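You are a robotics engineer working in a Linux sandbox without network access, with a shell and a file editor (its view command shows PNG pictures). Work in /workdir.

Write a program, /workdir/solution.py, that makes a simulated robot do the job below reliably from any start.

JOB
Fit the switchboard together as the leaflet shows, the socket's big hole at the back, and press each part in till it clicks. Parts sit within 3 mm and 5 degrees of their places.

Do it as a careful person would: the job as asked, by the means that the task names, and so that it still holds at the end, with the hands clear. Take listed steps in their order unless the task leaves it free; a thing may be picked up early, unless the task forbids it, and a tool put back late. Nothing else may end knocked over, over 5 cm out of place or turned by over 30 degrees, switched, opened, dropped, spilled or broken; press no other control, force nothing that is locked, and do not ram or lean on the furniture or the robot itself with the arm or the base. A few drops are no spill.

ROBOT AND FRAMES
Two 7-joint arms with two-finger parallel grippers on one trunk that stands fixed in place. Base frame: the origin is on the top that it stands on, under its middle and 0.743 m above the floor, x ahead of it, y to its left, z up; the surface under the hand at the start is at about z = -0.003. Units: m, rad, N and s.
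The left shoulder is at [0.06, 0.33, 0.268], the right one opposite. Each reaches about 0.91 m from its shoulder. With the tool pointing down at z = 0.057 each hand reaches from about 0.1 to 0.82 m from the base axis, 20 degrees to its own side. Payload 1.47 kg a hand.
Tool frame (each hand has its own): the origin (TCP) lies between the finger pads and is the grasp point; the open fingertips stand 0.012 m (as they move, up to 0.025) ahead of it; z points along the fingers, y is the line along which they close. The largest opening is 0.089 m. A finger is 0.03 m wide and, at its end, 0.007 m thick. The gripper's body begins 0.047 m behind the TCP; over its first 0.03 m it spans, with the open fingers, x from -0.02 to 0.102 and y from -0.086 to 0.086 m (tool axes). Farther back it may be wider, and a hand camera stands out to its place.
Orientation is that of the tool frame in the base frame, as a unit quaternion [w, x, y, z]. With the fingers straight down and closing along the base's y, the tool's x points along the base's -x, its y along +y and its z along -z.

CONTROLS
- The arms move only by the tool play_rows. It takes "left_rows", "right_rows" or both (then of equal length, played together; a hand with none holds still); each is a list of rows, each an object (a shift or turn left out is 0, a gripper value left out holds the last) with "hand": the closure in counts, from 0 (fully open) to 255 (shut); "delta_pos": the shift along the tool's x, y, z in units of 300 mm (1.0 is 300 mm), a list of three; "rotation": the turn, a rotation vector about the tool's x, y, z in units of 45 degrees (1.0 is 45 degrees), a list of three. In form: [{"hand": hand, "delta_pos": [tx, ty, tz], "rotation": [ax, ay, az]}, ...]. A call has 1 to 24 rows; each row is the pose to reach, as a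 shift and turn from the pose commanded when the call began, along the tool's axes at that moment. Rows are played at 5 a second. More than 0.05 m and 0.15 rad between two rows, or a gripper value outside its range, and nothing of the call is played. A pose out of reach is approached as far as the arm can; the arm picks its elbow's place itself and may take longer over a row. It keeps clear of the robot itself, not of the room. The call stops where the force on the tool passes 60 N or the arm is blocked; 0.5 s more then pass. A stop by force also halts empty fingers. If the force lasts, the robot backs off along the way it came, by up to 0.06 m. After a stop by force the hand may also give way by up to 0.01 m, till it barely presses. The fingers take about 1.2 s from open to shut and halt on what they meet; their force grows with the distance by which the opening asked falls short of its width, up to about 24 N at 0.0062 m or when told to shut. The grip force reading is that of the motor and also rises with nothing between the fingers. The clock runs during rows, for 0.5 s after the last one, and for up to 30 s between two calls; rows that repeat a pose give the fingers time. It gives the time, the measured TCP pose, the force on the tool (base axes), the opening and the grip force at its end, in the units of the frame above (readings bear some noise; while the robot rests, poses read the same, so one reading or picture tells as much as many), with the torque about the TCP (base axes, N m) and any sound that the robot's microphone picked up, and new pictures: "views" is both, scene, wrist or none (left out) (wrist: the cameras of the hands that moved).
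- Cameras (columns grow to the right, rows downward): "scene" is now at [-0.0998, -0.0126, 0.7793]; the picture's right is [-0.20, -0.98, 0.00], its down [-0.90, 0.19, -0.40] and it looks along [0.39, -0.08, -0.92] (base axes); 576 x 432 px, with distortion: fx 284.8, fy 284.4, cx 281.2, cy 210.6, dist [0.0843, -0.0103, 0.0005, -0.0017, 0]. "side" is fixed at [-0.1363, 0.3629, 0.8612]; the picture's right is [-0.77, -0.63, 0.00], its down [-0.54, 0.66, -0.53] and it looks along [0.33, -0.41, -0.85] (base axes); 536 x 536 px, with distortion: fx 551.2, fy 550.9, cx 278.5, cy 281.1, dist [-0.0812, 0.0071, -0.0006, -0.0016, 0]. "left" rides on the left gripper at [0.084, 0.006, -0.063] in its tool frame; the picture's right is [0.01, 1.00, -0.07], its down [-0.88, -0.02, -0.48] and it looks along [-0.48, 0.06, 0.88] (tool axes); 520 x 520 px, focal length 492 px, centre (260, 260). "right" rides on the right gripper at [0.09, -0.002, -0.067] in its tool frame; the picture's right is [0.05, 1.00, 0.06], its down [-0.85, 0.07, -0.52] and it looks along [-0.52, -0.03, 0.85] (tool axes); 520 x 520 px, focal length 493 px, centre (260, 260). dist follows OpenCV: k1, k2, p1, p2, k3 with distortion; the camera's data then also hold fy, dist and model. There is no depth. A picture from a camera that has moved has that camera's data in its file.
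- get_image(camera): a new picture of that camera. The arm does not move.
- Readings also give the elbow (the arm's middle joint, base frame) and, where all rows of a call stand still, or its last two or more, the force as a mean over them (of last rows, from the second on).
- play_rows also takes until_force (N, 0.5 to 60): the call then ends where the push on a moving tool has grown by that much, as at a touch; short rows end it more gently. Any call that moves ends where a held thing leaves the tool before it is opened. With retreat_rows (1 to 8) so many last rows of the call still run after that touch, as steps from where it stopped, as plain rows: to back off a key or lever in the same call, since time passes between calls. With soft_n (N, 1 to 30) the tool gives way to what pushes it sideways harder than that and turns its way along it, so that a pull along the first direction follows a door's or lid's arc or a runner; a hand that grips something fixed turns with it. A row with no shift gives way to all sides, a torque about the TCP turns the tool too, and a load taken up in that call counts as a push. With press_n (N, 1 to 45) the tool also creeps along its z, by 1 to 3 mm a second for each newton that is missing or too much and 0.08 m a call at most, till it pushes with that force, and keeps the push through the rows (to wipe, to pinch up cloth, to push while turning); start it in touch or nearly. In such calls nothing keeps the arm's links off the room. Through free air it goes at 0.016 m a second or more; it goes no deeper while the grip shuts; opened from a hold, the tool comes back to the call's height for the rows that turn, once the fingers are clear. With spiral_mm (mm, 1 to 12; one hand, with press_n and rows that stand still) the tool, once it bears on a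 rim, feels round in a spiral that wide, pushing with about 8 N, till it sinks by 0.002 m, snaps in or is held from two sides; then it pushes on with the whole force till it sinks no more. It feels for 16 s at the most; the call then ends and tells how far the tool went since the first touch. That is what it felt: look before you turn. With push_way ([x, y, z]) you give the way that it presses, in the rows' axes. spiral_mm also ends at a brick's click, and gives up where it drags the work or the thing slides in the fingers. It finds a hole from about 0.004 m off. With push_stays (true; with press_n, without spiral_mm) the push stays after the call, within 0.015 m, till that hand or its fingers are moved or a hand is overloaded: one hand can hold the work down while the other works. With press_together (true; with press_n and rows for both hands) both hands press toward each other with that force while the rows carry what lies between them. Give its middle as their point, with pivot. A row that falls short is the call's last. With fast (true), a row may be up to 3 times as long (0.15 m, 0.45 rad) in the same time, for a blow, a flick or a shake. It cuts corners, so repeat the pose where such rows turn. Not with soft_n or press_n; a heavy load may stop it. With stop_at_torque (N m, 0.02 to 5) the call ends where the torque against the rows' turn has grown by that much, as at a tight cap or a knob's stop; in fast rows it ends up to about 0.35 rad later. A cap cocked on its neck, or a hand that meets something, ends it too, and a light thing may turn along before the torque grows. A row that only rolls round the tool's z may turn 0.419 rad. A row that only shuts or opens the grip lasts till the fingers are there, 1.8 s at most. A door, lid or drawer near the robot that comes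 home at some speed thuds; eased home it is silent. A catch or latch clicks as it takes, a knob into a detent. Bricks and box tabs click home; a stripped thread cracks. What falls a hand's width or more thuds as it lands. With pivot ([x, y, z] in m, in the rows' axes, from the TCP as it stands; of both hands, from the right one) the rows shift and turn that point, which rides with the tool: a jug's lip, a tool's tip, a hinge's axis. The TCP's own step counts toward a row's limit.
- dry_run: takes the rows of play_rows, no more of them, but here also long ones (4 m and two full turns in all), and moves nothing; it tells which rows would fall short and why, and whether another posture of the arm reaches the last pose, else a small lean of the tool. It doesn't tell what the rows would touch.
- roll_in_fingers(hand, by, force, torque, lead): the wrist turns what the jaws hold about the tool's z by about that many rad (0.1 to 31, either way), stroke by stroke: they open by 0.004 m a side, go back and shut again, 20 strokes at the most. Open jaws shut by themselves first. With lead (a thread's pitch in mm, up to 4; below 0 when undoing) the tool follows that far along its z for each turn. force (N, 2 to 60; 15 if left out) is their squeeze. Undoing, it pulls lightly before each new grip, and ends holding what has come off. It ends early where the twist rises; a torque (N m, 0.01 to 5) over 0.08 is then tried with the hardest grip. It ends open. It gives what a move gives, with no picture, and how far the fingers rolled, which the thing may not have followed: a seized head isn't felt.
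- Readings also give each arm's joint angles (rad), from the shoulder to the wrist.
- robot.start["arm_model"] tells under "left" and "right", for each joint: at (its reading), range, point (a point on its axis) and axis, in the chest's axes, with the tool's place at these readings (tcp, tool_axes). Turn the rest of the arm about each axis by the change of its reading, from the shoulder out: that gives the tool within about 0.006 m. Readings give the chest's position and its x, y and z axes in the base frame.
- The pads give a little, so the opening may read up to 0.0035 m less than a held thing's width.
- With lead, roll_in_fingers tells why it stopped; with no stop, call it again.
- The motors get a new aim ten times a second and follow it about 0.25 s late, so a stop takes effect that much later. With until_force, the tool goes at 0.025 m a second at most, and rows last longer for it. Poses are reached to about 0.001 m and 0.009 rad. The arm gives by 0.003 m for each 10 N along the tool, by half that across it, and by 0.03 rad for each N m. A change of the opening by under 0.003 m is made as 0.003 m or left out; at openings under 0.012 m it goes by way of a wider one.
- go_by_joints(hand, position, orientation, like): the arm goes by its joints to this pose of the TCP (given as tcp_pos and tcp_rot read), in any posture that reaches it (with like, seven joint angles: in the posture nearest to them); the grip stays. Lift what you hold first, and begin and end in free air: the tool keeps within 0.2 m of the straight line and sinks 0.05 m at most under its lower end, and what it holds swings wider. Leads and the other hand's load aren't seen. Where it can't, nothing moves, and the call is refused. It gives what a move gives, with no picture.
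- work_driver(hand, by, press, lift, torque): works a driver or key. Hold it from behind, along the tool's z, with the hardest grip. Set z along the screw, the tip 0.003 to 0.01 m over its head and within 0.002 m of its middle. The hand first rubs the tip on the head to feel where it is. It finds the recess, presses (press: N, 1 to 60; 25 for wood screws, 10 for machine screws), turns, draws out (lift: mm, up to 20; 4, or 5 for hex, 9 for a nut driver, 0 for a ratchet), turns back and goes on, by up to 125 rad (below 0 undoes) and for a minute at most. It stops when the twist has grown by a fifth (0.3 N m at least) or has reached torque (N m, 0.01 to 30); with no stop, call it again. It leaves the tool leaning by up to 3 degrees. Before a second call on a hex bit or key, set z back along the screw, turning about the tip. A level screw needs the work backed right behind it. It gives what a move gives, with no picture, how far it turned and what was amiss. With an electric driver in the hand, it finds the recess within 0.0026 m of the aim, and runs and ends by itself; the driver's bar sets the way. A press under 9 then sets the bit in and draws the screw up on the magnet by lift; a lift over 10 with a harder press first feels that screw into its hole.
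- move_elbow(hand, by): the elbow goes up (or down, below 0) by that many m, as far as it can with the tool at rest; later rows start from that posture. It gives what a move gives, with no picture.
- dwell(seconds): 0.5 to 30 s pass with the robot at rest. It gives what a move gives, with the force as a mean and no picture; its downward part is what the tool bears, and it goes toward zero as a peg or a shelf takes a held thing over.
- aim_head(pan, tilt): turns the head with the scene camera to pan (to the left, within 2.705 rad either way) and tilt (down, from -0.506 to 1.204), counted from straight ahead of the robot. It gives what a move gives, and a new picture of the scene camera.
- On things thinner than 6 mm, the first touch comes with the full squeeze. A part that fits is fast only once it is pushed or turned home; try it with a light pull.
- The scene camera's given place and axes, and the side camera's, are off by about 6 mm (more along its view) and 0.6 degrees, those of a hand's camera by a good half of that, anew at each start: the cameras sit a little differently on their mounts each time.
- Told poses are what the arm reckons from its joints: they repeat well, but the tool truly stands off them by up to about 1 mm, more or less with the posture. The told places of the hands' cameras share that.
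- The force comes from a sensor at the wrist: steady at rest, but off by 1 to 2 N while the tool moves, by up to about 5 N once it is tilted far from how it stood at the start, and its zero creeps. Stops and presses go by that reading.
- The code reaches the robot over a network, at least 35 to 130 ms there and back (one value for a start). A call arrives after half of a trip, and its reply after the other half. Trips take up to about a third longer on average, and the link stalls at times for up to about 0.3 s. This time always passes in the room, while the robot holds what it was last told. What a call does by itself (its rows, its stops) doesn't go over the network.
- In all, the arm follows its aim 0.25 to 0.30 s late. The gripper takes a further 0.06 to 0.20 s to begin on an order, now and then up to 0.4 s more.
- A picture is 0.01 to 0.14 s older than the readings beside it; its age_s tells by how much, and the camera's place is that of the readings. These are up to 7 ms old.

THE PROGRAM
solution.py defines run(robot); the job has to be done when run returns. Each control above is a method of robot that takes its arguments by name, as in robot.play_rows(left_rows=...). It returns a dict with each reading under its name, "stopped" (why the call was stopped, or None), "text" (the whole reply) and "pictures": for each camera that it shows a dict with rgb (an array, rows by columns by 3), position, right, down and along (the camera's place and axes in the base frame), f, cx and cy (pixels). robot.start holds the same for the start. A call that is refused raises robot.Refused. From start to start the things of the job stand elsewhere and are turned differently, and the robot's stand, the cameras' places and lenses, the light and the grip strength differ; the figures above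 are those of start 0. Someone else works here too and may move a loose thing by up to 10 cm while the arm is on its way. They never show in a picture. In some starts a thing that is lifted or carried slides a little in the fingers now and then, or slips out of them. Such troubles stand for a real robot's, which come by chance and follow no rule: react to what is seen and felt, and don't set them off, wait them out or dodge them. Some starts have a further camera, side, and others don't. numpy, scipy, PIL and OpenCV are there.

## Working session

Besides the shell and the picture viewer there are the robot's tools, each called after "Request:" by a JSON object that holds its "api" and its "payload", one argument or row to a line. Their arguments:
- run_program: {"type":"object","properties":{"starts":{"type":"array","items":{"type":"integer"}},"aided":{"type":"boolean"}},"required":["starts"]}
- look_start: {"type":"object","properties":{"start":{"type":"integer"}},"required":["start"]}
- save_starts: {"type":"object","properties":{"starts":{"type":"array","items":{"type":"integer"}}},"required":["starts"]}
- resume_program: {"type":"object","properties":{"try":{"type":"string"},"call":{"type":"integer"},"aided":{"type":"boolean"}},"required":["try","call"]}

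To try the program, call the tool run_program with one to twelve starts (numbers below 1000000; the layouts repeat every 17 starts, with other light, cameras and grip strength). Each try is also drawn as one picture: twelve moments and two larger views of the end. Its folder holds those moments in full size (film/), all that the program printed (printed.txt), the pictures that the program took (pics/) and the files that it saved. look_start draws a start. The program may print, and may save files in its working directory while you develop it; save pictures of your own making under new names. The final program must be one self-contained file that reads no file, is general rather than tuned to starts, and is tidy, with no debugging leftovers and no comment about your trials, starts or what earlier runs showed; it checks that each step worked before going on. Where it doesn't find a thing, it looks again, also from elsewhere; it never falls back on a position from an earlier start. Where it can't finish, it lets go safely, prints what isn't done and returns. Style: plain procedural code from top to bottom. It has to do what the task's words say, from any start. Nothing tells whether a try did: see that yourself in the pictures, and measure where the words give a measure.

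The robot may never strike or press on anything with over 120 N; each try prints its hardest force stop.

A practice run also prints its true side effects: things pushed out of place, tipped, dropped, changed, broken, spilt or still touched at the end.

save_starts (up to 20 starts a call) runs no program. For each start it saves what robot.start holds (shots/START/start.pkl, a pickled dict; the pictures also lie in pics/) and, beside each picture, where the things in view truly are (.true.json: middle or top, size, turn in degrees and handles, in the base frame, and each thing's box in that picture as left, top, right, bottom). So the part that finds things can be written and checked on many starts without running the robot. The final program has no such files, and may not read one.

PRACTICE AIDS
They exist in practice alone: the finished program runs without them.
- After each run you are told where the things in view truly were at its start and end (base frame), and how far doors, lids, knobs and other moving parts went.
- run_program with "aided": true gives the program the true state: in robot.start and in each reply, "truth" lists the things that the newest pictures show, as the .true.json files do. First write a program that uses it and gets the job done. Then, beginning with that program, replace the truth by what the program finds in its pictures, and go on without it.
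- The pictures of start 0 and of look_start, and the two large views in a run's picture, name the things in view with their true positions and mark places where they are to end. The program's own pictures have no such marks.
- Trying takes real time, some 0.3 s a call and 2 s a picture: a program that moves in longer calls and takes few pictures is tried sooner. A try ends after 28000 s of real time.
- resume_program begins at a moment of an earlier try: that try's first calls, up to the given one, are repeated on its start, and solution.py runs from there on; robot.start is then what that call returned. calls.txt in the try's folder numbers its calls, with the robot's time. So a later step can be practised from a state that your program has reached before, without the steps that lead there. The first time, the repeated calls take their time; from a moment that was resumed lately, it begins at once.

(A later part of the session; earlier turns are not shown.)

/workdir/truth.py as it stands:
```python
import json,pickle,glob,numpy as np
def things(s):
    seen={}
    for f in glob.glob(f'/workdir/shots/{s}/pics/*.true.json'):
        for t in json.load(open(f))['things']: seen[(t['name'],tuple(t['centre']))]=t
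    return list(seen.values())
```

```bash
cd /workdir && cat src/f_views.py src/g_fit.py
```

```text
# ---------------------------------------------------------------- pictures

def view_of(camera, picture):
    """A picture freed of distortion, with its camera's data, taken with the robot as it stands now."""
    lens = np.array([[picture["f"], 0, picture["cx"] - 0.5], [0, picture.get("fy", picture["f"]), picture["cy"] - 0.5], Z])
    shades = cv2.GaussianBlur(picture["rgb"].astype(np.float32), (0, 0), 0.7) + 12
    shades = cv2.undistort(shades, lens, np.array(picture.get("dist", np.zeros(5)), float))
    view = {"camera": camera, "told": told_pose(picture), "offset": np.eye(4), "lens": lens,
            "shades": np.maximum(shades, 12) / np.float32(np.percentile(shades, 80))}
    inside = ndimage.minimum_filter(shades[..., 0], 7, mode="constant") > 11
    view["robot"] = robot_depth(view) * inside
    view["tint"], view["bare"] = against_table(view)
    return view


def camera_pose(view):
    return view["told"] @ world["fix"][view["camera"]] @ view["offset"]


def project(view, points):
    """The pixels and depths of points."""
    local = carry(inverse(camera_pose(view)), points) @ view["lens"].T
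    return local[..., :2] / np.maximum(local[..., 2:], 0.01), local[..., 2]


def lookup(image, pixels):
    column, row = np.moveaxis(pixels + 0.5, -1, 0).astype(int)
    return image[row.clip(0, image.shape[0] - 1), column.clip(0, image.shape[1] - 1)]


def sight(view, points):
    """The pixels of points, and which of them lie in the picture and not behind the robot."""
    pixels, depth = project(view, points)
    return pixels, (depth > 0.02) & (depth < lookup(view["robot"], pixels))


def box_corners(pose, half):
    return carry(pose, half * list(itertools.product((-1, 1), repeat=3)))


def paint_hull(image, view, points, value, margin=0):
    outline = cv2.convexHull(project(view, points)[0].round().astype(np.int32))
    cv2.fillConvexPoly(image, outline, value)
    cv2.polylines(image, [outline], True, value, 2 * margin + 1)


def robot_depth(view):
    """How far each pixel sees before it meets the robot; nought along the picture's border."""
    balls = [MAST_BALLS]
    for hand in HANDS:
        balls += [link[0] for link in arm_balls(hand, posture_now(hand))]
        balls += [placed(tool_pose(hand)[None], group)[0] for group in hand_balls(hand, gap_now(hand))]
    balls = np.vstack(balls)
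    depths = project(view, balls[:, :3])[1]
    sphere = 1.1 * unit(np.array(list(itertools.product((-1, 0, 1), repeat=3))))
    image = np.full(view["shades"].shape[:2], 9, np.float32)
    for pose, half in STAND_BOXES:
        corners = box_corners(pose, half)
        if project(view, corners)[1].min() > 0.02:
            paint_hull(image, view, corners, project(view, corners)[1].min() - 0.05, 3)
    for k in np.argsort(-depths):
        if depths[k] > balls[k, 3] + 0.01:
            paint_hull(image, view, balls[k, :3] + (balls[k, 3] + MM) * sphere, depths[k] - balls[k, 3], 3)
    return image


def ground_points(step):
    """A grid of points on the table's plane, over the whole room."""
    x, y = (low + np.arange(round(count * ROOM_CELL / step)) * step for low, count in zip(ROOM_CORNER[:2], ROOM_CELLS))
    return np.stack(np.broadcast_arrays(x[:, None], y, world["table"]), 2)


def share_of(mask, size):
    return cv2.blur(mask.astype(np.float32), (size, size))


def spread(values, known):
    """A smooth image that follows the values where they are known."""
    size = known.shape[::-1]
    small = cv2.resize(np.dstack([values * known[..., None], known]).astype(np.float32), None, fx=0.125, fy=0.125,
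                       interpolation=cv2.INTER_AREA)
    small = sum(weight * cv2.GaussianBlur(small, (0, 0), width) for width, weight in ((2, 1), (6, 0.03), (25, 0.001)))
    return cv2.resize(small[..., :-1] / np.maximum(small[..., -1:], 1e-12), size)


def against_table(view):
    """Each pixel's lightness, warmth and greenness against the table top near it, and where that lies bare."""
    mixer = np.array([[1 / 3, 1 / 3, 1 / 3], [1, 0, -1], [-0.5, 1, -0.5]], np.float32)
    tint = np.log(view["shades"]) @ mixer.T
    soft = cv2.GaussianBlur(tint, (0, 0), 1.3)
    rough = cv2.morphologyEx(soft[..., 0], cv2.MORPH_GRADIENT, np.ones((9, 9)))
    plain = (rough < 0.14) & (soft[..., 0] > np.percentile(soft[..., 0], 90) - 0.7)
    ground = ground_points(0.02).reshape(-1, 3)
    pixels, seen = sight(view, ground)
    nearest = np.argsort(np.linalg.norm(ground - view["told"][:3, 3], axis=1) + 9 * ~(seen & lookup(plain, pixels)))
    samples = lookup(soft, pixels[nearest[:np.clip(seen.sum() // 2, 1, 400)]])[:, 1:]
    votes = (np.linalg.norm(samples[:, None] - samples, axis=2) < 0.07).sum(1) * np.exp(-3 * samples[:, 0])
    bare = np.linalg.norm(soft[..., 1:] - samples[votes.argmax()], axis=2) < 0.07
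    for _ in range(6):
        table = spread(soft, bare & (rough < 0.14))
        light, warm, green = np.moveaxis(soft - table, -1, 0)
        bare = (np.hypot(warm, 1.5 * green) < 0.1) & (np.abs(light + 0.15) < 0.4) & (view["robot"] > 8)
    return tint - table, bare


# ---------------------------------------------------------------- fitting shapes to edges in pictures

def corners_of(part):
    return carry(part["pose"], SHAPES[part["kind"]]["corners"] * size_of(part))


def foot_of(part):
    corners = corners_of(part)
    return np.r_[part_box(part)[0][:2, 3], corners[:, 2].min()]


def covered(parts, points, eye):
    """Which points the parts hide from the eye."""
    flags = np.zeros(len(points), bool)
    for part in parts:
        back = inverse(part["pose"])
        flags |= hidden(SHAPES[part["kind"]]["solids"], carry(back, points) / size_of(part),
                        carry(back, eye) / size_of(part))
    return flags


def edges_in(view, parts, others, span):
    """The parts' visible edge points, their shift across the edge in pixels for each m that they move,
    and the picture's contrast across the edge in half-pixel steps from -span to span."""
    eye, points, tangents = camera_pose(view)[:3, 3], [], []
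    for part in parts:
        shape = SHAPES[part["kind"]]
        sightline = carry(inverse(part["pose"]), eye) / size_of(part) - shape["points"]
        first, second = ((sightline * shape[face]).sum(1) > 0 for face in ("first", "second"))
        shown = ~shape["faint"] | (first != second)
        points.append(carry(part["pose"], shape["points"][shown] * size_of(part)))
        tangents.append(shape["tangents"][shown] @ part["pose"][:3, :3].T)
    points, tangents = np.vstack(points), np.vstack(tangents)
    pixels, seen = sight(view, points)
    rates = np.stack([project(view, points + 1e-5 * axis)[0] - pixels for axis in (X, Y, Z)], 2) / 1e-5
    along = np.einsum("nij,nj->ni", rates, tangents)
    seen &= ~covered(list(parts) + list(others), points, eye) & (np.abs((unit(eye - points) * tangents).sum(1)) < 0.93)
    if seen.sum() < 20:
        return None
    points, pixels, rates, along = points[seen], pixels[seen], rates[seen], unit(along[seen])
    across = along[:, ::-1] * [1, -1]
    line = pixels[:, None] + np.arange(-2 * span - 1, 2 * span + 2)[:, None] / 2 * across[:, None]
    shades = sum(cv2.remap(view["shades"], (line + k * along[:, None]).astype(np.float32), None, cv2.INTER_CUBIC,
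                           borderMode=cv2.BORDER_REPLICATE) for k in (-1.5, 0, 1.5)) / 3
    contrast = np.linalg.norm(shades[:, 2:] - shades[:, :-2], axis=2)
    return points, np.einsum("ni,nij->nj", across, rates), contrast


def crests(contrast):
    """The strength, from 0 to 1, of the edges that the contrast profiles cross."""
    crest = np.zeros_like(contrast)
    crest[:, 1:-1] = (contrast[:, 1:-1] >= contrast[:, :-2]) & (contrast[:, 1:-1] > contrast[:, 2:])
    return crest * contrast ** 2 / (contrast ** 2 + 0.05 ** 2)


def nearest_edges(contrast, span):
    """How many pixels off the likeliest edge lies on each profile, and the trust in it."""
    offsets = np.arange(-2 * span, 2 * span + 1) / 2
    strength = crests(contrast)
    rows, best = np.arange(len(contrast)), (strength * np.exp(-(offsets / span) ** 2))[:, 1:-1].argmax(1) + 1
    before, at, after = (contrast[rows, best + k] for k in (-1, 0, 1))
    miss = offsets[best] + (0.25 * (before - after) / np.minimum(before - 2 * at + after, -1e-6)).clip(-0.5, 0.5)
    return miss, strength[rows, best] / (1 + (3 * miss / span) ** 2)


def leverage(points, rates, pivot, axes):
    """The edges' shift for a body's shift along and turn about the axes, and for its growth."""
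    arms = points - pivot
    return np.c_[rates @ axes, np.cross(arms, rates) @ axes, (arms * rates).sum(1)]


def nudge(parts, pivot, axes, change):
    motion = frame(pivot + axes @ change[:3], axes @ change[3:6]) @ frame(-pivot)
    for part in parts:
        part["pose"] = motion @ shifted(part["pose"], change[6] * (part["pose"][:3, 3] - pivot))
        if "scale" in part:
            part["scale"] *= 1 + change[6]


def settle(views, parts, doubt, others, axes):
    """One try at a fit: a random search that narrows, then least squares."""
    parts, total = [dict(part) for part in parts], np.zeros(7)
    for width, span in ((1, 40), (0.5, 20), (0.25, 10), (0, 4), (0, 3), (0, 2), (0, 2)):
        edges = [found for found in (edges_in(view, parts, others, span) for view in views) if found]
        if not edges:
            return parts, 0.0
        points, rates, contrast = map(np.vstack, zip(*edges))
        pivot = foot_of(parts[0])
        levers = leverage(points, rates, pivot, axes) * doubt
        if width:
            trials = world["random"].normal(0, width, (1200, 7)) * np.linspace(0, 1.5, 1200)[:, None]
            some = np.linspace(0, len(points) - 1, min(len(points), 250)).astype(int)
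            blur = max(1.5, 0.25 * width * np.linalg.norm(levers, axis=1).mean())
            nearness = (ndimage.gaussian_filter1d(crests(contrast[some]), blur) * 2.5 * blur).clip(0, 1)
            steps = (2 * (trials @ levers[some].T + span)).round().astype(int).clip(0, 4 * span)
            merits = nearness[np.arange(len(some)), steps].mean(1) - 0.004 * ((trials + total) ** 2) @ (doubt > 0)
            change = trials[merits.argmax()]
        else:
            miss, trust = nearest_edges(contrast, span)
            weighted = levers.T * trust / span ** 2
            change = np.linalg.solve(weighted @ levers + np.eye(7), weighted @ miss - total)
        total += change
        nudge(parts, pivot, axes, change * doubt)
    return parts, crests(contrast)[:, 2:-2].max(1).mean()


def fit(views, parts, doubt, others=(), axes=np.eye(3), tries=3):
    """Copies of the parts moved as one body onto the pictures' edges, and how well they then match, from 0 to 1.

    The doubt tells how far they may be off: along and about the axes, and in size."""
    return max((settle(views, parts, np.array(doubt), others, axes) for _ in range(tries)), key=lambda found: found[1])


def traced(view, part):
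    """Points on the part's edges, each with the plane through the camera in which it is seen, and the trust in it."""
    (seen,), match = fit([view], [part], [0.006, 0.006, 0.004, 0.01, 0.01, 0.02, 0], others_than([part]))
    edges = edges_in(view, [seen], others_than([part]), 3)
    if match < 0.55 or not edges:
        return None
    points, rates, contrast = edges
    miss, trust = nearest_edges(contrast, 3)
    rays = points - camera_pose(view)[:3, 3]
    planes = (rates - (miss / (rays ** 2).sum(1))[:, None] * rays) @ camera_pose(view)[:3, :3]
    return carry(inverse(seen["pose"]), points) / world["scale"], planes, trust


def calibrate(views):
    """Fit the table's height, the parts' size and places and the hand cameras' mounts to the pictures together."""
    parts = others_than([])
    traces = {(v, p): traced(view, part) for v, view in enumerate(views) for p, part in enumerate(parts)
              if sight(view, corners_of(part))[1].mean() > 0.6}
    doubt = np.r_[0.01, 0.06, np.tile(np.repeat([0.004, 0.007], 3), 2),
                  np.tile(np.repeat([0.0004, 0.001], 3), len(views)), np.full(3 * len(parts), 0.05)]
    for _ in range(4):
        settings = [world["fix"][hand] for hand in HANDS] + [view["offset"] for view in views]
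        state = np.r_[world["table"] + 0.004, world["scale"] - 1,
                      np.ravel([(pose[:3, 3], turn_of(pose)) for pose in settings]), np.zeros(3 * len(parts))]
        normal, pull = np.diag(doubt ** -2), -state / doubt ** 2
        for v, p in filter(traces.get, traces):
            local, planes, trust = traces[v, p]
            camera, points = camera_pose(views[v]), carry(parts[p]["pose"], local * world["scale"])
            rates = planes @ camera[:3, :3].T
            of_part = leverage(points, rates, foot_of(parts[p]), np.eye(3))
            of_camera = -leverage(points, rates, camera[:3, 3], camera[:3, :3])[:, :6]
            levers = np.c_[of_part[:, [2, 6]], of_camera, of_camera, of_part[:, [0, 1, 5]]]
            columns = np.r_[0, 1, 2 + 6 * HANDS.index(views[v]["camera"]) + np.arange(6), 14 + 6 * v + np.arange(6),
                            14 + 6 * len(views) + 3 * p + np.arange(3)]
            normal[np.ix_(columns, columns)] += levers.T * trust / 4 @ levers
            pull[columns] += levers.T * trust / 4 @ (rates * (camera[:3, 3] - points)).sum(1)
        (rise, growth), shifts, moves = np.split(np.linalg.solve(normal, pull), [2, 14 + 6 * len(views)])
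        for pose, shift in zip(settings, shifts.reshape(-1, 2, 3)):
            pose[:] = pose @ frame(*shift)
        for part, (x, y, turn) in zip(parts, moves.reshape(-1, 3)):
            nudge([part], foot_of(part), np.eye(3), np.array([x, y, rise, 0, 0, turn, growth]))
        world["table"] += rise
        world["scale"] *= 1 + growth
```

```bash
cd /workdir && cat src/h_find.py src/i_room.py
```

```text
# ---------------------------------------------------------------- finding things in pictures

def alike(kind, pose):
    """The poses in which a part looks and fits the same."""
    count = {"socket": 1, "board": 1, "knob": 12}.get(kind, 2)
    return [pose @ frame(turn=2 * np.pi * k / count * Z) for k in range(count)]


def resting(kind, spot, yaw, tilt):
    pose = frame([spot[0], spot[1], world["table"]], yaw * Z) @ frame(turn=tilt)
    return shifted(pose, -(SHAPES[kind]["corners"] @ pose[2, :3]).min() * world["scale"] * Z)


def ramp(values, low, high):
    return ((values - low) / (high - low)).clip(0, 1)


def likeness(view, stuff):
    """How much each pixel looks like the stuff, from 0 to 1."""
    light, warm = view["tint"][..., 0], view["tint"][..., 1]
    neutral = ramp(warm, 0.6, 0.4)
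    if stuff == "table":
        return view["bare"] * ramp(warm, 0.14, 0.04)
    if stuff == "dark":
        return neutral * ramp(warm, -0.25, -0.05) * np.maximum(ramp(light, -0.1, -0.5), 0.35 * ramp(warm, 0.05, 0.15))
    if stuff == "white":
        return neutral * ramp(warm, 0.02, 0.12) * ramp(light, -1.0, 0.25)
    if stuff == "grey":
        return neutral * ramp(warm, 0.02, 0.1) * ramp(light, 0.45, 0.2) * ramp(light, -1.0, -0.2)
    if stuff == "hole":
        return np.maximum(ramp(warm, 0.2, 0.5), ramp(light, 0.1, -0.5))
    return ramp(warm, 0, -0.18) if stuff == "blue" else ramp(warm, 0.28, 0.55)


@functools.cache
def face_points(kind, inset=0.0025):
    """For each stuff of a shape, points on its faces that keep clear of the edges, with their normals."""
    shape, found = SHAPES[kind], {}
    for solid in shape["solids"]:
        stuff = "table" if (kind, solid["stuff"]) == ("cover", "hole") else solid["stuff"]
        for face, normal in zip(solid["faces"], solid["normals"]):
            area = np.linalg.norm(np.cross(face, np.roll(face, -1, 0)).sum(0)) / 2
            a, b, d = face[[0, len(face) // 4, -len(face) // 4]]
            points = a + world["random"].random((int(area / inset ** 2), 2)) @ [b - a, d - a] + 0.1 * MM * normal
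            points = points[cdist(points, shape["points"][~shape["faint"]]).min(1) > inset]
            backed, buried = (hidden(shape["solids"], points, points + side * MM * normal) for side in (-1, 1))
            shown = ~backed & (normal[2] > 0.5) if solid["stuff"] == "hole" else backed & ~buried
            found.setdefault(stuff, []).extend((point, normal) for point in points[shown])
    return {stuff: np.array(pairs) for stuff, pairs in found.items() if len(pairs) > 15}


def probes_of(kind, tilt):
    """A resting part's middle, and from there points with normals on each of its stuffs and on the table round it."""
    pose, probes = resting(kind, (0, 0), 0, tilt), {"table": []}
    corners = carry(pose, SHAPES[kind]["corners"] * world["scale"])
    centre, half = (corners.min(0) + corners.max(0)) / 2, np.ptp(corners, axis=0) / 2
    for stuff, pairs in face_points(kind).items():
        pairs = pairs[pairs[:, 1] @ pose[2, :3] > np.arange(len(pairs)) % 2 - 0.5]
        probes[stuff] = [(carry(pose, point * world["scale"]) - centre, pose[:3, :3] @ normal)
                         for point, normal in pairs[::1 + len(pairs) // (60 if half[0] > 0.05 else 24)]]
    for out, share, level in itertools.product((X, Y, -X, -Y), (-0.9, 0, 0.9), (-1, 1)):
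        gap = 0.0075 + 0.07 * abs(half @ out)
        probes["table"].append(((out + share * np.cross(Z, out) + level * Z) * half + gap * out,
                                unit(0.3 * gap * Z - level * half[2] * out) + 0.3 * Z))
    return centre, {stuff: np.array(pairs) for stuff, pairs in probes.items()}


def colour_scores(views, layers, probes, spots, yaw):
    scores = np.ones(len(spots))
    for stuff, pairs in probes.items():
        points, normals = (pairs @ frame(turn=yaw * Z)[:3, :3].T).transpose(1, 0, 2)
        agreed, weighed = 0.3, 0.5
        for view, layer in zip(views, layers):
            camera, image = camera_pose(view), layer[stuff]
            to_picture = view["lens"] @ camera[:3, :3].T
            column, row, depth = ((to_picture @ (spots - camera[:3, 3]).T).astype(np.float32)[:, :, None]
                                  + (to_picture @ points.T).astype(np.float32)[:, None])
            depth = np.maximum(depth, 0.001)
            values = image[(row / depth + 0.5).clip(0, image.shape[0] - 1).astype(np.int32),
                           (column / depth + 0.5).clip(0, image.shape[1] - 1).astype(np.int32)]
            facing = (unit(camera[:3, 3] - spots) @ normals.T - 0.2).clip(0, None)
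            facing *= np.where(values < 0, 0.5 / len(views), 1)
            agreed = agreed + (facing * np.where(values < 0, 0.3, values)).sum(1)
            weighed = weighed + facing.sum(1)
        scores *= agreed / weighed
    return scores ** (1 / len(probes))


def guesses(views, kind, tilt, count, near=None):
    """The poses of a resting part that suit the pictures' colours best, each with a score from 0 to 1."""
    centre, probes = probes_of(kind, tilt)
    length = np.ptp(SHAPES[kind]["corners"], axis=0).max()
    step, turn = 0.006 + length / 30, 0.17 if length > 0.1 else 0.45
    spots = ground_points(step).reshape(-1, 3) * [1, 1, 0] + centre[2] * Z
    if near is not None:
        spots = spots[np.linalg.norm(spots[:, :2] - near[0][:2], axis=1) < near[1]]
    layers = [{stuff: np.where(view["robot"] > 8, likeness(view, stuff), -1).astype(np.float32) for stuff in probes}
              for view in views]
    promise = np.zeros(len(spots))
    for view, layer in zip(views, layers):
        pixels, seen = sight(view, spots)
        size = 1 + int(view["lens"][0, 0] * (0.02 + length) / (camera_pose(view)[2, 3] - world["table"]))
        shares = [np.minimum(cv2.blur(image.clip(0, 1), (size, size)), 0.2) for image in layer.values()]
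        promise = np.maximum(promise, seen * lookup(np.prod(shares, axis=0), pixels))
    spots = spots[np.argsort(-promise)[:min(2000, (promise > 0.02 ** len(probes)).sum())]]
    yaws = np.arange(0, 2 * np.pi / (1 if tilt.any() else len(alike(kind, np.eye(4)))), turn)
    scores, found = np.array([colour_scores(views, layers, probes, spots, yaw) for yaw in yaws]), []
    while len(found) < count and scores.any():
        y, s = np.unravel_index(scores.argmax(), scores.shape)
        scores[:, np.linalg.norm(spots - spots[s], axis=1) < 0.015 + 0.3 * length] = 0
        close = spots[s] + step / 3 * np.array(list(itertools.product(range(-3, 4), range(-3, 4), [0])))
        turns = yaws[y] + turn / 3 * np.arange(-3, 4)
        finer = np.array([colour_scores(views, layers, probes, close, yaw) for yaw in turns])
        y, s = np.unravel_index(finer.argmax(), finer.shape)
        found.append((finer[y, s], frame(close[s], turns[y] * Z) @ frame(-centre) @ resting(kind, (0, 0), 0, tilt)))
    return sorted(found, key=lambda one: -one[0])


def cap_stuff(view, part):
    """Whether a module's cap is red, blue or white."""
    pairs = face_points(part["kind"])[SHAPES[part["kind"]]["solids"][0]["stuff"]]
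    points, eye = carry(part["pose"], pairs[:, 0] * size_of(part)), camera_pose(view)[:3, 3]
    pixels, seen = sight(view, points)
    seen &= ~covered([part], points, eye) & ((unit(eye - points) @ part["pose"][:3, :3] * pairs[:, 1]).sum(1) > 0.3)
    _, warm, green = np.median(lookup(view["tint"], pixels[seen]), axis=0) if seen.any() else np.zeros(3)
    view["redness"] = warm
    return "red" if warm - 2 * green > 0.6 else "blue" if warm < 0 else "white"


def refine(view, part):
    """Fit a roughly placed resting part, trying the ways round in which it looks nearly the same."""
    kind, upright = part["kind"], part["pose"][2, 2] > 0.99
    long = kind in ("board", "cover")
    doubt = [0.015 if long else 0.004, 0.004, 0, 0, 0, 0.06 if long else 0.18, world["size doubt"]]
    turns = {"socket": 4, "board": 2}.get(kind, 1) if upright else 1
    best = [part], 0
    for _ in range(3):
        pose = best[0][0]["pose"]
        options = [dict(best[0][0], pose=pose @ frame(turn=2 * np.pi * k / turns * Z)) for k in range(turns)]
        best = max([best] + [fit([view], [option], doubt, (), pose[:3, :3] if long else np.eye(3), 2)
                             for option in options], key=lambda one: one[1])
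        if not 0.42 < best[1] < 0.9:
            break
    return best[0][0], best[1]


def detect(view, kind, tilts, near=None):
    """Where parts of a kind may rest in a picture: (colour score, edge match, part)."""
    found = []
    for tilt in tilts:
        for score, pose in guesses([view], kind, tilt, 4, near):
            if score > 0.5:
                part, match = refine(view, {"kind": kind, "pose": pose, "scale": world["scale"]})
                if kind not in CAPS or cap_stuff(view, part) == CAPS[kind]:
                    part["red"]=view.get("redness")
                    found.append((score, match, part))
    return found


# ---------------------------------------------------------------- mapping what stands about

def find_walls(views):
    """Lines along which a dark crease parts the table from a plain surface, as (normal, offset)."""
    ground = ground_points(ROOM_CELL).reshape(-1, 3)
    votes, looks = np.zeros((2, len(ground)))
    for view in views:
        light = cv2.GaussianBlur(view["tint"][..., 0], (0, 0), 1.2)
        crease = cv2.morphologyEx(light, cv2.MORPH_BLACKHAT, np.ones((15, 15)))
        vote = ramp(crease, 0.07, 0.15) * (share_of(view["bare"], 15) > 0.25) - 0.7 * (view["bare"] & (crease < 0.05))
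        pixels, seen = sight(view, ground)
        votes += seen * lookup(np.where(share_of(light < -0.65, 21) > 0.25, -0.12, vote), pixels)
        looks += seen
    ground, votes, walls = ground[:, :2], votes / np.maximum(looks, 1), []
    normals = [np.array([np.cos(angle), np.sin(angle)]) for angle in np.radians(np.arange(360))]
    while len(walls) < 4:
        lines = np.array([np.bincount((ground @ normal / 0.02).clip(0, 60).astype(int), votes, 61)[8:60]
                          for normal in normals])
        if lines.max() < 10:
            break
        direction, distance = np.unravel_index(lines.argmax(), lines.shape)
        walls.append((normals[direction], 0.02 * (distance + 8))); print(round(lines.max()),end=' ')
        votes[ground @ walls[-1][0] > walls[-1][1] - 0.03] = 0
    return walls


def find_leaflet(views):
    """The wedge near the board that covers the most printed paper and the least bare table in the pictures."""
    random, rays = world["random"], []
    for view in views:
        light, camera = view["tint"][..., 0], camera_pose(view)
        printed = (share_of(np.abs(cv2.Laplacian(light, -1)) > 0.08, 41) > 0.03) & (share_of(light > -0.1, 41) > 0.4)
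        worth = np.where(view["bare"], -2, np.where(printed & (view["tint"][..., 1] > 0.1), 1, -0.1)) * (view["robot"] > 8)
        pixels = random.random((1500, 2)) * light.shape[::-1]
        ends = carry(camera, 2 * np.c_[pixels, np.ones(1500)] @ np.linalg.inv(view["lens"]).T)
        rays.append(np.c_[ends, np.tile(camera[:3, 3], (1500, 1)), lookup(worth, pixels)])
    rays = random.permutation(np.vstack(rays))

    def wedge(x, y, yaw, scale):
        return {"kind": "leaflet", "pose": frame([x, y, world["table"]], yaw * Z), "scale": scale}

    def merit(guess, count):
        some = rays[:count]
        return (some[:, 6] * covered([wedge(*guess)], some[:, :3], some[:, 3:6])).mean() - 0.1 * (guess[3] - 1) ** 2

    offsets = random.uniform(-0.5, 0.5, (3000, 2))
    starts = [np.r_[foot_of(world["board"])[:2] + offset, heading(offset) + random.normal(-np.pi / 2, 0.6), 1]
              for offset in offsets]
    best = max(starts, key=lambda guess: merit(guess, 1500))
    for width in np.geomspace(1, 0.04, 30):
        trials = [best] + list(best + width * random.normal(0, [0.04, 0.04, 0.2, 0.06], (24, 4)))
        best = max(trials, key=lambda guess: merit(guess, int(2000 / width)))
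    return wedge(*best) if merit(best, None) > 0.005 else None


def map_room(views):
    """The distance to the nearest place that no picture shows to be free, the parts and the leaflet aside."""
    ground, levels = ground_points(ROOM_CELL), np.arange(ROOM_CELLS[2]) * ROOM_CELL
    free = box_gaps(np.insert(ground.reshape(-1, 1, 3), 3, 0, axis=2), STAND_BOXES[1:]).reshape(ground.shape[:2]) < 0.03
    free |= np.hypot(ground[..., 0] / 1.3, ground[..., 1]) < 0.09
    known = others_than([]) + [world["leaflet"]] * bool(world["leaflet"])
    clear = []
    for view in views:
        image, margin = view["bare"].astype(np.uint8), 2 if view["camera"] in HANDS else 3
        for part in known:
            if project(view, corners_of(part))[1].min() > 0.02:
                paint_hull(image, view, corners_of(part), 1, 5)
        image = cv2.morphologyEx(image, cv2.MORPH_CLOSE, np.ones((7, 7))) & (view["robot"] > 8)
        clear.append(ndimage.binary_erosion(image, iterations=margin))
    layers = []
    for level in levels:
        for view, image in zip(views, clear):
            pixels, seen = sight(view, ground[~free] + level * Z)
            free[~free] = seen & lookup(image, pixels)
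        layers.append(~ndimage.binary_opening(~free, np.ones((2, 2))) | (level > TALLEST))
    return (ndimage.distance_transform_edt(np.stack(layers, 2)) - 0.8) * ROOM_CELL
```

```bash
cd /workdir && cat src/k_plan.py dev.py exp_truth.py exp2.py build.sh
```

```text
# ---------------------------------------------------------------- choosing grips

LEAN_STEP = np.radians(82.75 / 6)
LEAN_LIMITS = (-0.52, 1.0)
HOVER = 0.05

# The ways to pinch a part: the turn of the closing line from its y, then in mm its width there and
# the bounds for the fingertips' corners: across, lowest and highest.
NARROW_PINCHES = [(0, 40, 9, 12, 30), (np.pi / 2, 22.7, 17.5, 12, 30)]
PINCHES = {"socket": [(0, 40, 20.5, 14, 28), (np.pi / 2, 46.4, 17.5, 14, 28)],
           "switch": NARROW_PINCHES, "pilot light": NARROW_PINCHES, "dimmer": NARROW_PINCHES,
           "cover": [(0, 56, 90, 1.8, 7.2)], "knob": [(0, 18, 30, 2, 13)]}


def grips_for(kind):
    """Tool poses in the part's frame, from all round each closing line."""
    grips, scale = [], world["scale"]
    angles = [0] if kind == "cover" else np.arange(14) * LEAN_STEP
    shifts = [0, 0.035] if kind == "cover" else [0]
    for (turn, *sizes), side, angle, shift in itertools.product(PINCHES[kind], (0, np.pi), angles, shifts):
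        width, across, lowest, highest = np.array(sizes) * MM * scale
        sine, cosine = abs(np.sin(angle)), np.cos(angle)
        tip = [shift + max(FINGER_HALF_WIDTH * abs(cosine) - across, -0.02 * sine), 0,
               lowest + FINGER_HALF_WIDTH * sine if cosine > -0.4 else highest - FINGER_HALF_WIDTH * sine]
        plane = frame(turn=(turn + side) * Z)
        for hand, yaw in itertools.product(HANDS, (0, np.pi)):
            tips = plane @ frame(tip, angle * Y) @ tool_down((0, 0, 0), yaw)
            grips.append({"hand": hand, "tool": tips @ frame(-tip_reach(width) * Z), "width": width,
                          "opening": width + 0.02, "toward": plane[:3, 0], "crosswise": turn > 0,
                          "corners": carry(tips, [FINGER_HALF_WIDTH * X, -FINGER_HALF_WIDTH * X]),
                          "cost": 10 * shift + 0.5 * (cosine < -0.4)})
    return grips


def lean_cost(part, pose, grip, seated):
    """How awkward a grip is on the part in this pose, obstacles aside."""
    tool = pose @ grip["tool"]
    lean = np.arctan2(tool[2, 0], -tool[2, 2])
    if abs(tool[2, 1]) > 0.1 or not LEAN_LIMITS[0] < lean < LEAN_LIMITS[1]:
        return np.inf
    if carry(pose, grip["corners"])[:, 2].min() < world["table"] + MM:
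        return np.inf
    if seated and PINCHES[part["kind"]] is NARROW_PINCHES:
        if pose[:3, :3] @ grip["toward"] @ world["board"]["pose"][:3, 0] < 0.5:
            return np.inf
    return 1 + grip["cost"] + (1.5 if seated else 0.4) * lean ** 2


def working_poses(tool):
    return [shifted(tool, HOVER * Z), tool]


def free_spots(part, seat):
    """Roomy places on the table for setting a part down, each with its cost."""
    grid = np.array(list(itertools.product(np.arange(0.05, 0.6, 0.02), np.arange(-0.8, 0.8, 0.02), [0.02], [0])))
    grid[:, 2] += world["table"]
    from_parts = box_gaps(grid[:, None], part_boxes([part]))
    from_rest = np.minimum(room_gaps(grid[:, None]), box_gaps(grid[:, None], STAND_BOXES) - 0.04)
    detour = sum(np.linalg.norm(grid[:, :2] - pose[:2, 3], axis=1) for pose in (part["pose"], seat))
    costs = np.where((from_parts > 0.05) & (from_rest > 0.06),
                     detour + 8 * (0.14 - from_rest).clip(0, None) + 10 * (0.08 - from_parts).clip(0, None), np.inf)
    spots = []
    while len(spots) < 7 and costs.min() < np.inf:
        spots.append((grid[costs.argmin(), :2], costs.min()))
        costs[np.linalg.norm(grid[:, :2] - spots[-1][0], axis=1) < 0.09] = np.inf
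    return spots


def next_move(part, seat):
    """The first move of the best chain of pick-ups and set-downs that ends at the seat, or None.

    Places and grips are the nodes of a graph; an edge is weighed exactly once a best chain uses it."""
    kind, grips = part["kind"], grips_for(part["kind"])
    starts, seats = alike(kind, part["pose"]), alike(kind, seat)
    places = [(pose, 0) for pose in starts + seats]
    ends = range(len(starts), len(places))
    places += [(resting(kind, spot, yaw, tilt), cost / 2) for spot, cost in free_spots(part, seat)
               for yaw in np.arange(12) * np.pi / 6 for tilt in RESTS[kind][:2]]
    known = np.array([[cost + lean_cost(part, pose, grip, p in ends) for grip in grips]
                      for p, (pose, cost) in enumerate(places)])
    costs, postures = known + 0.6, {}
    while True:
        rows, columns = np.nonzero(costs < np.inf)
        graph = csr_matrix((costs[rows, columns], (rows, columns + len(places))), (sum(costs.shape),) * 2)
        lengths, before, _ = dijkstra(graph, False, ends, True, min_only=True)
        chain = [lengths[:len(starts)].argmin()]
        if lengths[chain[0]] == np.inf:
            return None
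        while chain[-1] not in ends:
            chain.append(before[chain[-1]])
        edges = [(min(pair), max(pair) - len(places)) for pair in zip(chain, chain[1:])]
        fresh = [edge for edge in edges if edge not in postures]
        if not fresh:
            return {"grip": grips[edges[0][1]], "from": places[chain[0]][0], "to": places[chain[2]][0],
                    "seats": len(chain) == 3, "posture": postures[edges[0]], "moves": len(chain) // 2,
                    "cost": lengths[chain[0]], "tried": len(postures)}
        p, g = min(fresh)
        touching = [part] + (assembly() if p in ends else [])
        cost, postures[p, g] = reach(grips[g]["hand"], working_poses(places[p][0] @ grips[g]["tool"]),
                                     grips[g]["opening"], touching)
        costs[p, g] = known[p, g] + cost


def assembly():
    return [world["board"]] + [part for part in world["parts"] if part.get("fitted")]


def seat_of(part):
    return world["board"]["pose"] @ frame(part["seat"] * MM * world["scale"])


import pickle,json,glob,time,sys
exec(''.join(open(f).read() for f in sorted(glob.glob('/workdir/src/*.py'))))
from sheet import sheet
from truth import things
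np.set_printoptions(precision=4,suppress=True,linewidth=170)
def loadpic(f):
    d=json.load(open(f[:-4]+'.json')); d['rgb']=cv2.imread(f)[...,::-1].copy(); return d
exec(open('/workdir/exp_truth.py').read())
class Fake: pass
def load_run(run):
    s=int(run.split('start')[1]); r=Fake(); r.start=pickle.load(open(f'/workdir/shots/{s}/start.pkl','rb')); begin(r)
    V=[]
    for l in pickle.load(open(f'/workdir/runs/{run}/log.pkl','rb')):
        world['now']=l[2]; v=view_of(l[0],l[1]); v['rgb']=l[1]['rgb']; v['log_']=l; V.append(v)
    return s,V
RUNS=['007_start%d'%k for k in (1,2,3,4,5,6,7,8,9,10,12,16)]+['006_start13']
def crop(v,parts,text='',size=200,others=(),pad=12):
    e=edges_in(v,parts,list(others),2); uv=project(v,e[0] if e else corners_of(parts[0]))[0]; w=np.ptp(uv,axis=0).max()+2*pad; lo=(uv.min(0)+uv.max(0))/2-w/2; z=size/w
    I=cv2.warpAffine(np.uint8((v['shades']*170).clip(0,255)),np.array([[z,0,-lo[0]*z],[0,z,-lo[1]*z]]),(size,size),flags=cv2.INTER_CUBIC)
    for a in (uv-lo)*z: I[int(a[1]+.5),int(a[0]+.5)]=(255,255,0)
    cv2.putText(I,text,(2,12),0,.42,(0,255,0),1); return I
KIND={'switchboard back':'board','socket module':'socket','switch module':'switch','pilot light module':'pilot light','dimmer module':'dimmer','cover plate':'cover','dimmer knob':'knob'}
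def true_pose(t):
    k=KIND[t['name']]; c=SHAPES[k]['corners']*world['scale']
    return frame(t['centre'],np.radians(t['yaw'])*Z)@frame(turn=-np.radians(82.75 if t['tilt']==83 else t['tilt'])*Y)@frame(-(c.min(0)+c.max(0))/2)
def from_truth(T,tall=False):
    b=[t for t in T if t['name']=='switchboard back'][0]
    world['scale']=b['size'][0]/.19; world['table']=b['foot_top_z'][0]
    P=[dict(kind=KIND[t['name']],pose=true_pose(t)) for t in T if t['name'] in KIND]
    for p in P: p['pose']=shifted(p['pose'],(world['table']-carry(p['pose'],SHAPES[p['kind']]['corners']*world['scale'])[:,2].min())*Z)
    world['board']=[p for p in P if p['kind']=='board'][0]; world['parts']=[world['board']]
    for k,s in STEPS:
        c=[p for p in P if p['kind']==k and 'seat' not in p]
        if c: c[0]['seat']=s; world['parts'].append(c[0])
    G=np.stack(np.meshgrid(*[np.arange(n) for n in ROOM_CELLS],indexing='ij'),-1)*ROOM_CELL+ROOM_CORNER
    occ=np.zeros(ROOM_CELLS,bool); occ[0,0,0]=True; world['walls']=[]
    for t in T:
        if t['name'] in KIND: continue
        F=frame(t['centre'],np.radians(t['yaw'])*Z); s=np.array(t['size']); L=carry(inverse(F),G)
        if 'leaflet' in t['name']:
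            sg=np.sign(carry(inverse(F),world['board']['pose'][:3,3])[1])
            occ|=(abs(L)<s/2).all(-1)&(L[...,2]+s[2]/2<(s[1]/2-sg*L[...,1])*2.05)
            n=-sg*F[:2,1]
            if 'switch' in t['name']: world['walls'].append((n,n@F[:2,3]+s[1]/2))
        else:
            h=t['foot_top_z'][1]
            if 45<t['tilt']<135: s=np.array(sorted(s,key=lambda a:-abs(a-(h-t['foot_top_z'][0])))); s=np.array([.1,.1,0])
            occ|=(abs(L[...,:2])<s[:2]/2).all(-1)&(G[...,2]<(.22 if tall else h))
    world['room']=ndimage.distance_transform_edt(~occ)*ROOM_CELL-ROOM_CELL/2
import pickle,time
LOG=[]
def shot(c,tag):
    call('dwell',seconds=0.5)
    r=call('get_image',camera=c)
    LOG.append((c,r['pictures'][c],{k:v for k,v in world['now'].items() if k!='pictures'},tag))
    return r
def say(tag,h,r):
    print(tag,'t%.0f'%r['time'],'z%.4f'%r[h+'_tcp_pos'][2],r[h+'_ft_force'],r[h+'_finger_gap'],(r['stopped'] or '')[:40],{k:v for k,v in r.items() if not k.startswith(('left','right','chest','head')) and k not in('time','text','pictures','stopped','truth')})
def run(robot):
    begin(robot); from_truth(robot.start['truth'])
    for h in HANDS:
        T=tool_pose(h); slide(h,shifted(T,(0.38-T[2,3])*Z),0.04); park(h)
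    for part in world['parts'][1:]:
        for n in range(3):
            m=next_move(part,seat_of(part))
            if not m: print('none'); break
            g=m['grip']; h=g['hand']; A=m['from']@g['tool']; B=m['to']@g['tool']
            print('==',part['kind'],h,m['moves'],work_at(h,m['posture']))
            shot(h,('hover',part['kind'],m['from']))
            set_gap(h,g['opening'])
            say('down',h,slide(h,A,0.01,until_force=6)); say('grip',h,set_gap(h,g['width']-0.012))
            world['held'][h]=dict(part=part,in_hand=inverse(g['tool']))
            slide(h,shifted(A,HOVER*Z),0.01)
            c,q=reach(h,working_poses(B),g['opening'],[part]+assembly()); print(c,work_at(h,q))
            shot(h,('carry',part['kind'],m['to'],g['tool']))
            say('set',h,slide(h,shifted(B,(0.002 if m['seats'] else -0.001)*Z),0.005,until_force=5)); print('   over seat',tool_pose(h)[2,3]-B[2,3])
            set_gap(h,g['opening']); world['held'][h]=None; part['pose']=m['to']
            slide(h,shifted(B,HOVER*Z),0.01)
            r=shot(h,('released',part['kind'],m['to'])); print([(t['centre'],t['tilt'],t['foot_top_z']) for t in r.get('truth',[]) if KIND.get(t['name'])==part['kind']],m['to'][:3,3].round(4))
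            if m['seats']:
                part['fitted']=True
                top=SHAPES[part['kind']]['corners'][:,2].max() if part['kind']!='dimmer' else 0.03
                gap={'knob':0,'cover':0.046*world['scale']}.get(part['kind'],0.016)
                S=seat_of(part); opts=[]
                for hh,yaw in itertools.product(HANDS,(0,np.pi)):
                    P=S@tool_down([0.006*(PINCHES[part['kind']] is NARROW_PINCHES),0,top*world['scale']+tip_reach(gap)],yaw)
                    c,q=reach(hh,working_poses(P),gap,assembly())
                    if q is not None: opts.append((c+(hh!=h)+.1*abs(q-posture_now(hh)).max(),hh,q,P))
                c,h,q,P=min(opts,key=lambda o:o[0]); work_at(h,q); set_gap(h,gap)
                say('touch',h,slide(h,P,0.005,until_force=4)); print('   over seat',tool_pose(h)[2,3]-P[2,3])
                r=slide(h,tool_pose(h),still=12,press_n=45); say('press',h,r); print('   over seat',tool_pose(h)[2,3]-P[2,3])
                if part['kind']=='socket': print(r['text'][:1200])
                say('up',h,slide(h,shifted(P,HOVER*Z),0.01))
                r=shot(h,('pressed',part['kind'],m['to'])); print([(t['centre'],t['tilt'],t['foot_top_z']) for t in r.get('truth',[]) if KIND.get(t['name'])==part['kind']],m['to'][:3,3].round(4))
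                set_gap(h,0.07)
                break
    pickle.dump(LOG,open('log.pkl','wb'))
#!/bin/bash
# build.sh [extra files]: joins the sections into solution.py
cd /workdir; cat src/*.py "$@" > solution.py
```

View /workdir/start0/pics/000_scene.png

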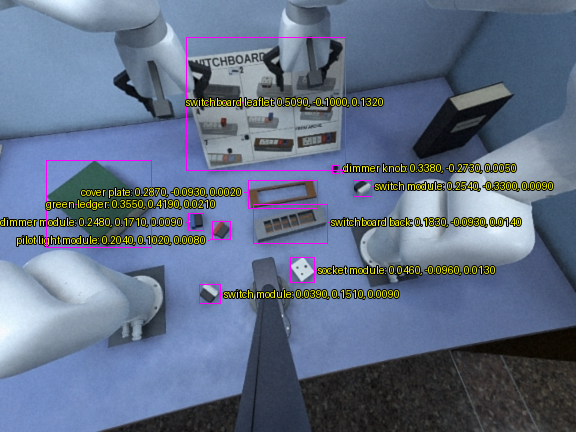

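```bash
cd /workdir && cat t7.py t8.py t9.py t10.py exp1.py truth.py; ls runs; cat exp3.py exp_common.py | head -80
```

```text
from dev import *
ims=[]
for r in RUNS:
    s,V=load_run(r); from_truth(things(s)); T=things(s); lt=[t for t in T if t['name']=='switchboard leaflet']
    t=time.time(); world['walls']=find_walls(V[:3]); t1=time.time()
    rank={}
    for k in ():
        G=guesses(V[:3],k,RESTS[k][PINCHES.get(k) is NARROW_PINCHES],4)
        rank[k[:3]]=''.join(('%d'%(g[0]*10)+('*' if any(p['kind']==k and np.linalg.norm(foot_of(p)-foot_of(dict(kind=k,pose=g[1])))<.03 for p in world['parts']) else ' ')) for g in G)
    t2=time.time(); S,Zt=world['scale'],world['table']
    calibrate(V[3:]); t3=time.time()
    L=world['leaflet']=find_leaflet(V); t4=time.time(); world['room']=map_room(V); t5=time.time()
    print(s,[(round(np.degrees(heading(n))),round(float(o),2)) for n,o in world['walls']],*rank.values(),sep='|')
    print('    scale %.3f %.3f table %.4f %.4f'%(S,world['scale'],Zt,world['table']),L and (L['pose'][:2,3],round(np.degrees(heading(L['pose'][:,0]))),round(float(L['scale']*.42),3)),lt and (lt[0]['centre'][:2],lt[0]['yaw'],lt[0]['size'][0]),np.diff([t,t1,t2,t3,t4,t5]).round(1))
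    H=(world['room']<0).sum(2); I=cv2.applyColorMap(np.uint8(H*8),cv2.COLORMAP_VIRIDIS)[...,::-1].copy(); G=ground_points(.01)
    for n,o in world['walls']: I[G[...,:2]@n>o]//=3
    I=cv2.resize(I,None,fx=2,fy=2,interpolation=0)
    for p in world['parts']+[L]*bool(L): cv2.polylines(I,[cv2.convexHull(((corners_of(p)-ROOM_CORNER)[:,1::-1]*200+1).astype('i4'))],True,(255,255,255))
    ims.append(I[::-1,::-1])
sheet(ims,'a',4)
from dev import *
exec(open('exp_truth.py').read())
class R: pass
for s in range(17):
    r=R(); r.start=pickle.load(open(f'shots/{s}/start.pkl','rb')); begin(r)
    try: from_truth(things(s),True)
    except IndexError: print(s,'no board'); continue
    out=[]
    for p in world['parts'][1:]:
        t=time.time(); m=next_move(p,seat_of(p)); dt=time.time()-t
        ln=lambda T:round(np.degrees(np.arctan2((T@m['grip']['tool'])[2,0],-(T@m['grip']['tool'])[2,2])))
        out.append(p['kind'][:3]+(f" {m['grip']['hand'][0]}{m['moves']} {ln(m['from'])}/{ln(m['to'])} c{m['cost']:.1f} {dt:.1f}s" if m else f' NONE {dt:.1f}'))
        p['pose']=seat_of(p); p['fitted']=True
    print(s,' | '.join(out))
from dev import *
R=[]
for r in RUNS[int(sys.argv[1])::2]:
    s,V=load_run(r); from_truth(things(s)); T=[(p['kind'],foot_of(p),p['pose'],corners_of(p)) for p in world['parts']]; S0=world['scale']; world['table']=-.004
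    t=time.time()
    for i,v in enumerate(V):
        if i<3: continue
        for k in RESTS:
            if k=='leaflet': continue
            world['scale'],world['size doubt']=(1.,.05) if k=='board' else (S0,.01)
            D=detect(v,k,[RESTS[k][PINCHES.get(k) is NARROW_PINCHES]]); hit=set()
            for sc,m,p in D:
                j=[j for j,a in enumerate(T) if a[0]==k and np.linalg.norm(a[1]-foot_of(p))<.022]; hit|=set(j)
                ang=min(apart(a,T[j[0]][2])[1] for a in alike(k,p['pose'])) if j else 9
                R.append((s,i,k,sc,m,ang,sight(v,corners_of(p))[1].mean(),p))
            for j,a in enumerate(T):
                if a[0]==k and j not in hit and sight(v,a[3])[1].mean()>.9: print('missed',s,i,k)
    print(s,(time.time()-t)/(len(V)-3))
pickle.dump(R,open(f'det{sys.argv[1]}.pkl','wb'))
from dev import *
R=pickle.load(open('det0.pkl','rb'))+pickle.load(open('det1.pkl','rb'))
ims=[]; n=0
for r in RUNS:
    s,V=load_run(r); from_truth(things(s)); T=[(p['kind'],foot_of(p),p['pose'],corners_of(p)) for p in world['parts']]
    for i,v in enumerate(V):
        if i<3: continue
        A=sorted([r for r in R if r[:2]==(s,i)],key=lambda r:-r[3]*r[4])
        for a in T:
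            if sight(v,a[3])[1].mean()<.9: continue
            n+=1
            B=[r for r in A if np.linalg.norm(foot_of(r[7])-a[1])<.022]
            if not B: ims.append(crop(v,[dict(kind=a[0],pose=a[2])],f'{s}.{i} none'))
            elif B[0][2]!=a[0] or B[0][5]>.27 or B[0][4]<.72: ims.append(crop(v,[B[0][7]],f'{s}.{i} {B[0][2][:5]} {B[0][3]:.2f} {B[0][4]:.2f}'))
        for r in A:
            if r[4]>.7 and r[6]>.7 and min(np.linalg.norm(foot_of(r[7])-a[1]) for a in T)>.025: ims.append(crop(v,[r[7]],f'{s}.{i} FALSE {r[2][:5]} {r[3]:.2f} {r[4]:.2f}'))
for k in CAPS: print(k,np.percentile([r[7]['red'] for r in R if r[2]==k and r[5]<.27 and r[4]>.7],[0,5,50,95,100]))
print(n,len(ims)); sheet(ims[:32],'a',8)
import pickle,time
LOG=[]
def rec(c,r):
    LOG.append((c,r['pictures'][c],{k:v for k,v in world['now'].items() if k!='pictures'}))
def run(robot):
    begin(robot)
    for h in HANDS:
        T=tool_pose(h); slide(h,shifted(T,(0.38-T[2,3])*Z),0.04)
        t=time.process_time(); print('park',park(h),time.process_time()-t,posture_now(h),world['now']['time'])
    for pan in (-1.2,0,1.2):
        rec('scene',call('aim_head',pan=pan,tilt=1.1))
    P=np.array([t['centre'] for t in robot.start['truth'] if 'ledger' not in t['name'] and 'leaf' not in t['name']])
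    for h in HANDS:
        for x,y in ((0.2,0.08),(0.38,0.1),(0.36,0.32),(0.38,0.55)):
            y*=1 if h=='left' else -1
            if np.linalg.norm(P[:,:2]-[x,y],axis=1).min()>0.2: continue
            opts=[]
            for yaw in np.arange(0,6.2,0.52):
                T=tool_down([0,0,0],yaw,0.5); T[:3,3]=np.array([x,y,0.45])-carry(T,world['mount'][h][:3,3])
                opts.append(reach(h,[T],FULL_GAP))
            c,q=min(opts,key=lambda o:o[0])
            t=time.process_time(); ok=work_at(h,q); print(h,x,y,round(c,2),q.round(2),ok,round(time.process_time()-t,2),world['now']['time'])
            call('dwell',seconds=0.5)
            rec(h,call('get_image',camera=h))
    pickle.dump(LOG,open('log.pkl','wb'))
    
import json,pickle,glob,numpy as np
def things(s):
    seen={}
    for f in glob.glob(f'/workdir/shots/{s}/pics/*.true.json'):
        for t in json.load(open(f))['things']: seen[(t['name'],tuple(t['centre']))]=t
    return list(seen.values())
002_start0
003_start0
005_start0
006_start13
007_start1
007_start10
007_start12
007_start16
007_start2
007_start3
007_start4
007_start5
007_start6
007_start7
007_start8
007_start9
008_start15
009_start15
import pickle
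def run(robot):
    st=pickle.load(open('/workdir/shots/15/start.pkl','rb'))
    class R: start=st
    begin(R); world['robot']=robot; world['now']=dict(robot.start)
    import sys; sys.path.insert(0,'/workdir')
    from truth import things
    from_truth(things(15))
    L=pickle.load(open('/workdir/runs/008_start15/log.pkl','rb')); l=L[12]
    part=world['parts'][3]; world['held']['right']=dict(part=part,in_hand=inverse(l[3][3]))
    c,q=reach('right',working_poses(l[3][2]@l[3][3]),0.059,[part]+assembly())
    print(posture_now('right'),q.round(2))
    way=find_way('right',q,0); print(way.round(2))
    global call
    c0=call
    def call(c,**a):
        try:
            r=c0(c,**a); print(c,np.round(a['like'],2),posture_now('right'),r['stopped']); return r
        except robot.Refused as e: print('REFUSED',np.round(a['like'],2),e); raise
    print(travel('right',q))
    a=posture_now('right')
    for s in (.25,.5,.75,1): print(go_leg('right',posture_now('right'),a+s*(q-a)))
import pickle,time
S={}
LOG=[]
NOM=np.array([0.8,-0.3,0,2.1,0,1.3,0])
np.set_printoptions(precision=2,suppress=True,linewidth=170)
def quat(T):
    q=Rotation.from_matrix(T[:3,:3]).as_quat(); return [float(q[3]),*map(float,q[:3])]
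def cur(h):
    r=S['r']; T=frame(r[h+'_tcp_pos']); T[:3,:3]=Rotation.from_quat(np.roll(r[h+'_tcp_rot'],-1)).as_matrix(); return T
def go(robot,h,T):
    Q=postures_for(h,T)
    if not len(Q): print('none'); return False
    q=Q[np.argmin(((Q-NOM)**2*[.1,.3,1,0,1,.3,0.01]).sum(1))]
    try: r=robot.go_by_joints(hand=h,position=T[:3,3].tolist(),orientation=quat(T),like=q.tolist())
    except robot.Refused as e: print('REF',h,T[:3,3].round(3),q.round(2),e); return False
    if r['stopped']: print(r['stopped'])
    S['r']=r
    return True
def lin(robot,h,T,step=0.03,still=0,**kw):
    D=inverse(cur(h))@T; d=D[:3,3]; w=turn_of(D)
    n=min(int(max(np.linalg.norm(d)/step,np.linalg.norm(w)/0.12))+1,24-still)
    rows=[dict(delta_pos=list(d*(i+1)/n/0.3), rotation=list(w*(i+1)/n/(np.pi/4))) for i in range(n)]
    S['r']=r=robot.play_rows(**{h+'_rows':rows+rows[-1:]*still}, **kw)
    return r
def grip(robot,h,gap):
    S['r']=r=robot.play_rows(**{h+'_rows':[dict(hand=int(round(255*(1-gap/.0888))))]*2}); return r
def err(h,T):
    D=inverse(T)@cur(h); return np.r_[D[:3,3],turn_of(D)]*1000
def pic(robot,c):
    p=robot.get_image(camera=c)['pictures'][c]
    LOG.append((c,p,{k:v for k,v in S['r'].items() if k!='pictures'}))
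def extra(r):
    return {k:v for k,v in r.items() if k not in ('text','truth','pictures','time') and not k.startswith(('left','right','chest','head'))}
```

```bash
cd /workdir && export OMP_NUM_THREADS=1 OPENBLAS_NUM_THREADS=1 && sed -i 's/D=detect(v,k,\[RESTS\[k\]\[PINCHES.get(k) is NARROW_PINCHES\]\])/D=detect(v,k,RESTS[k])/' t9.py && (python t9.py 0 > o0.txt & python t9.py 1 > o1.txt; wait) ; cat o0.txt o1.txt; python t10.py
```

```text
1 8.073801438013712
3 7.596559667587281
5 7.260151433944702
7 8.389791250228882
9 7.39435487985611
12 7.577343026796977
13 8.384332180023193
2 8.02933899561564
4 7.410545905431111
6 6.4080915451049805
8 8.76887329419454
missed 10 5 knob
10 7.845085660616557
16 7.744759798049927
socket [0.1409 0.1877 0.2597 0.3413 0.3707]
switch [0.     0.0699 0.2494 0.3567 0.3949]
pilot light [0.4681 0.5848 0.9736 1.3488 1.4051]
dimmer [-0.735  -0.6834 -0.4149 -0.1405 -0.0627]
238 3
```

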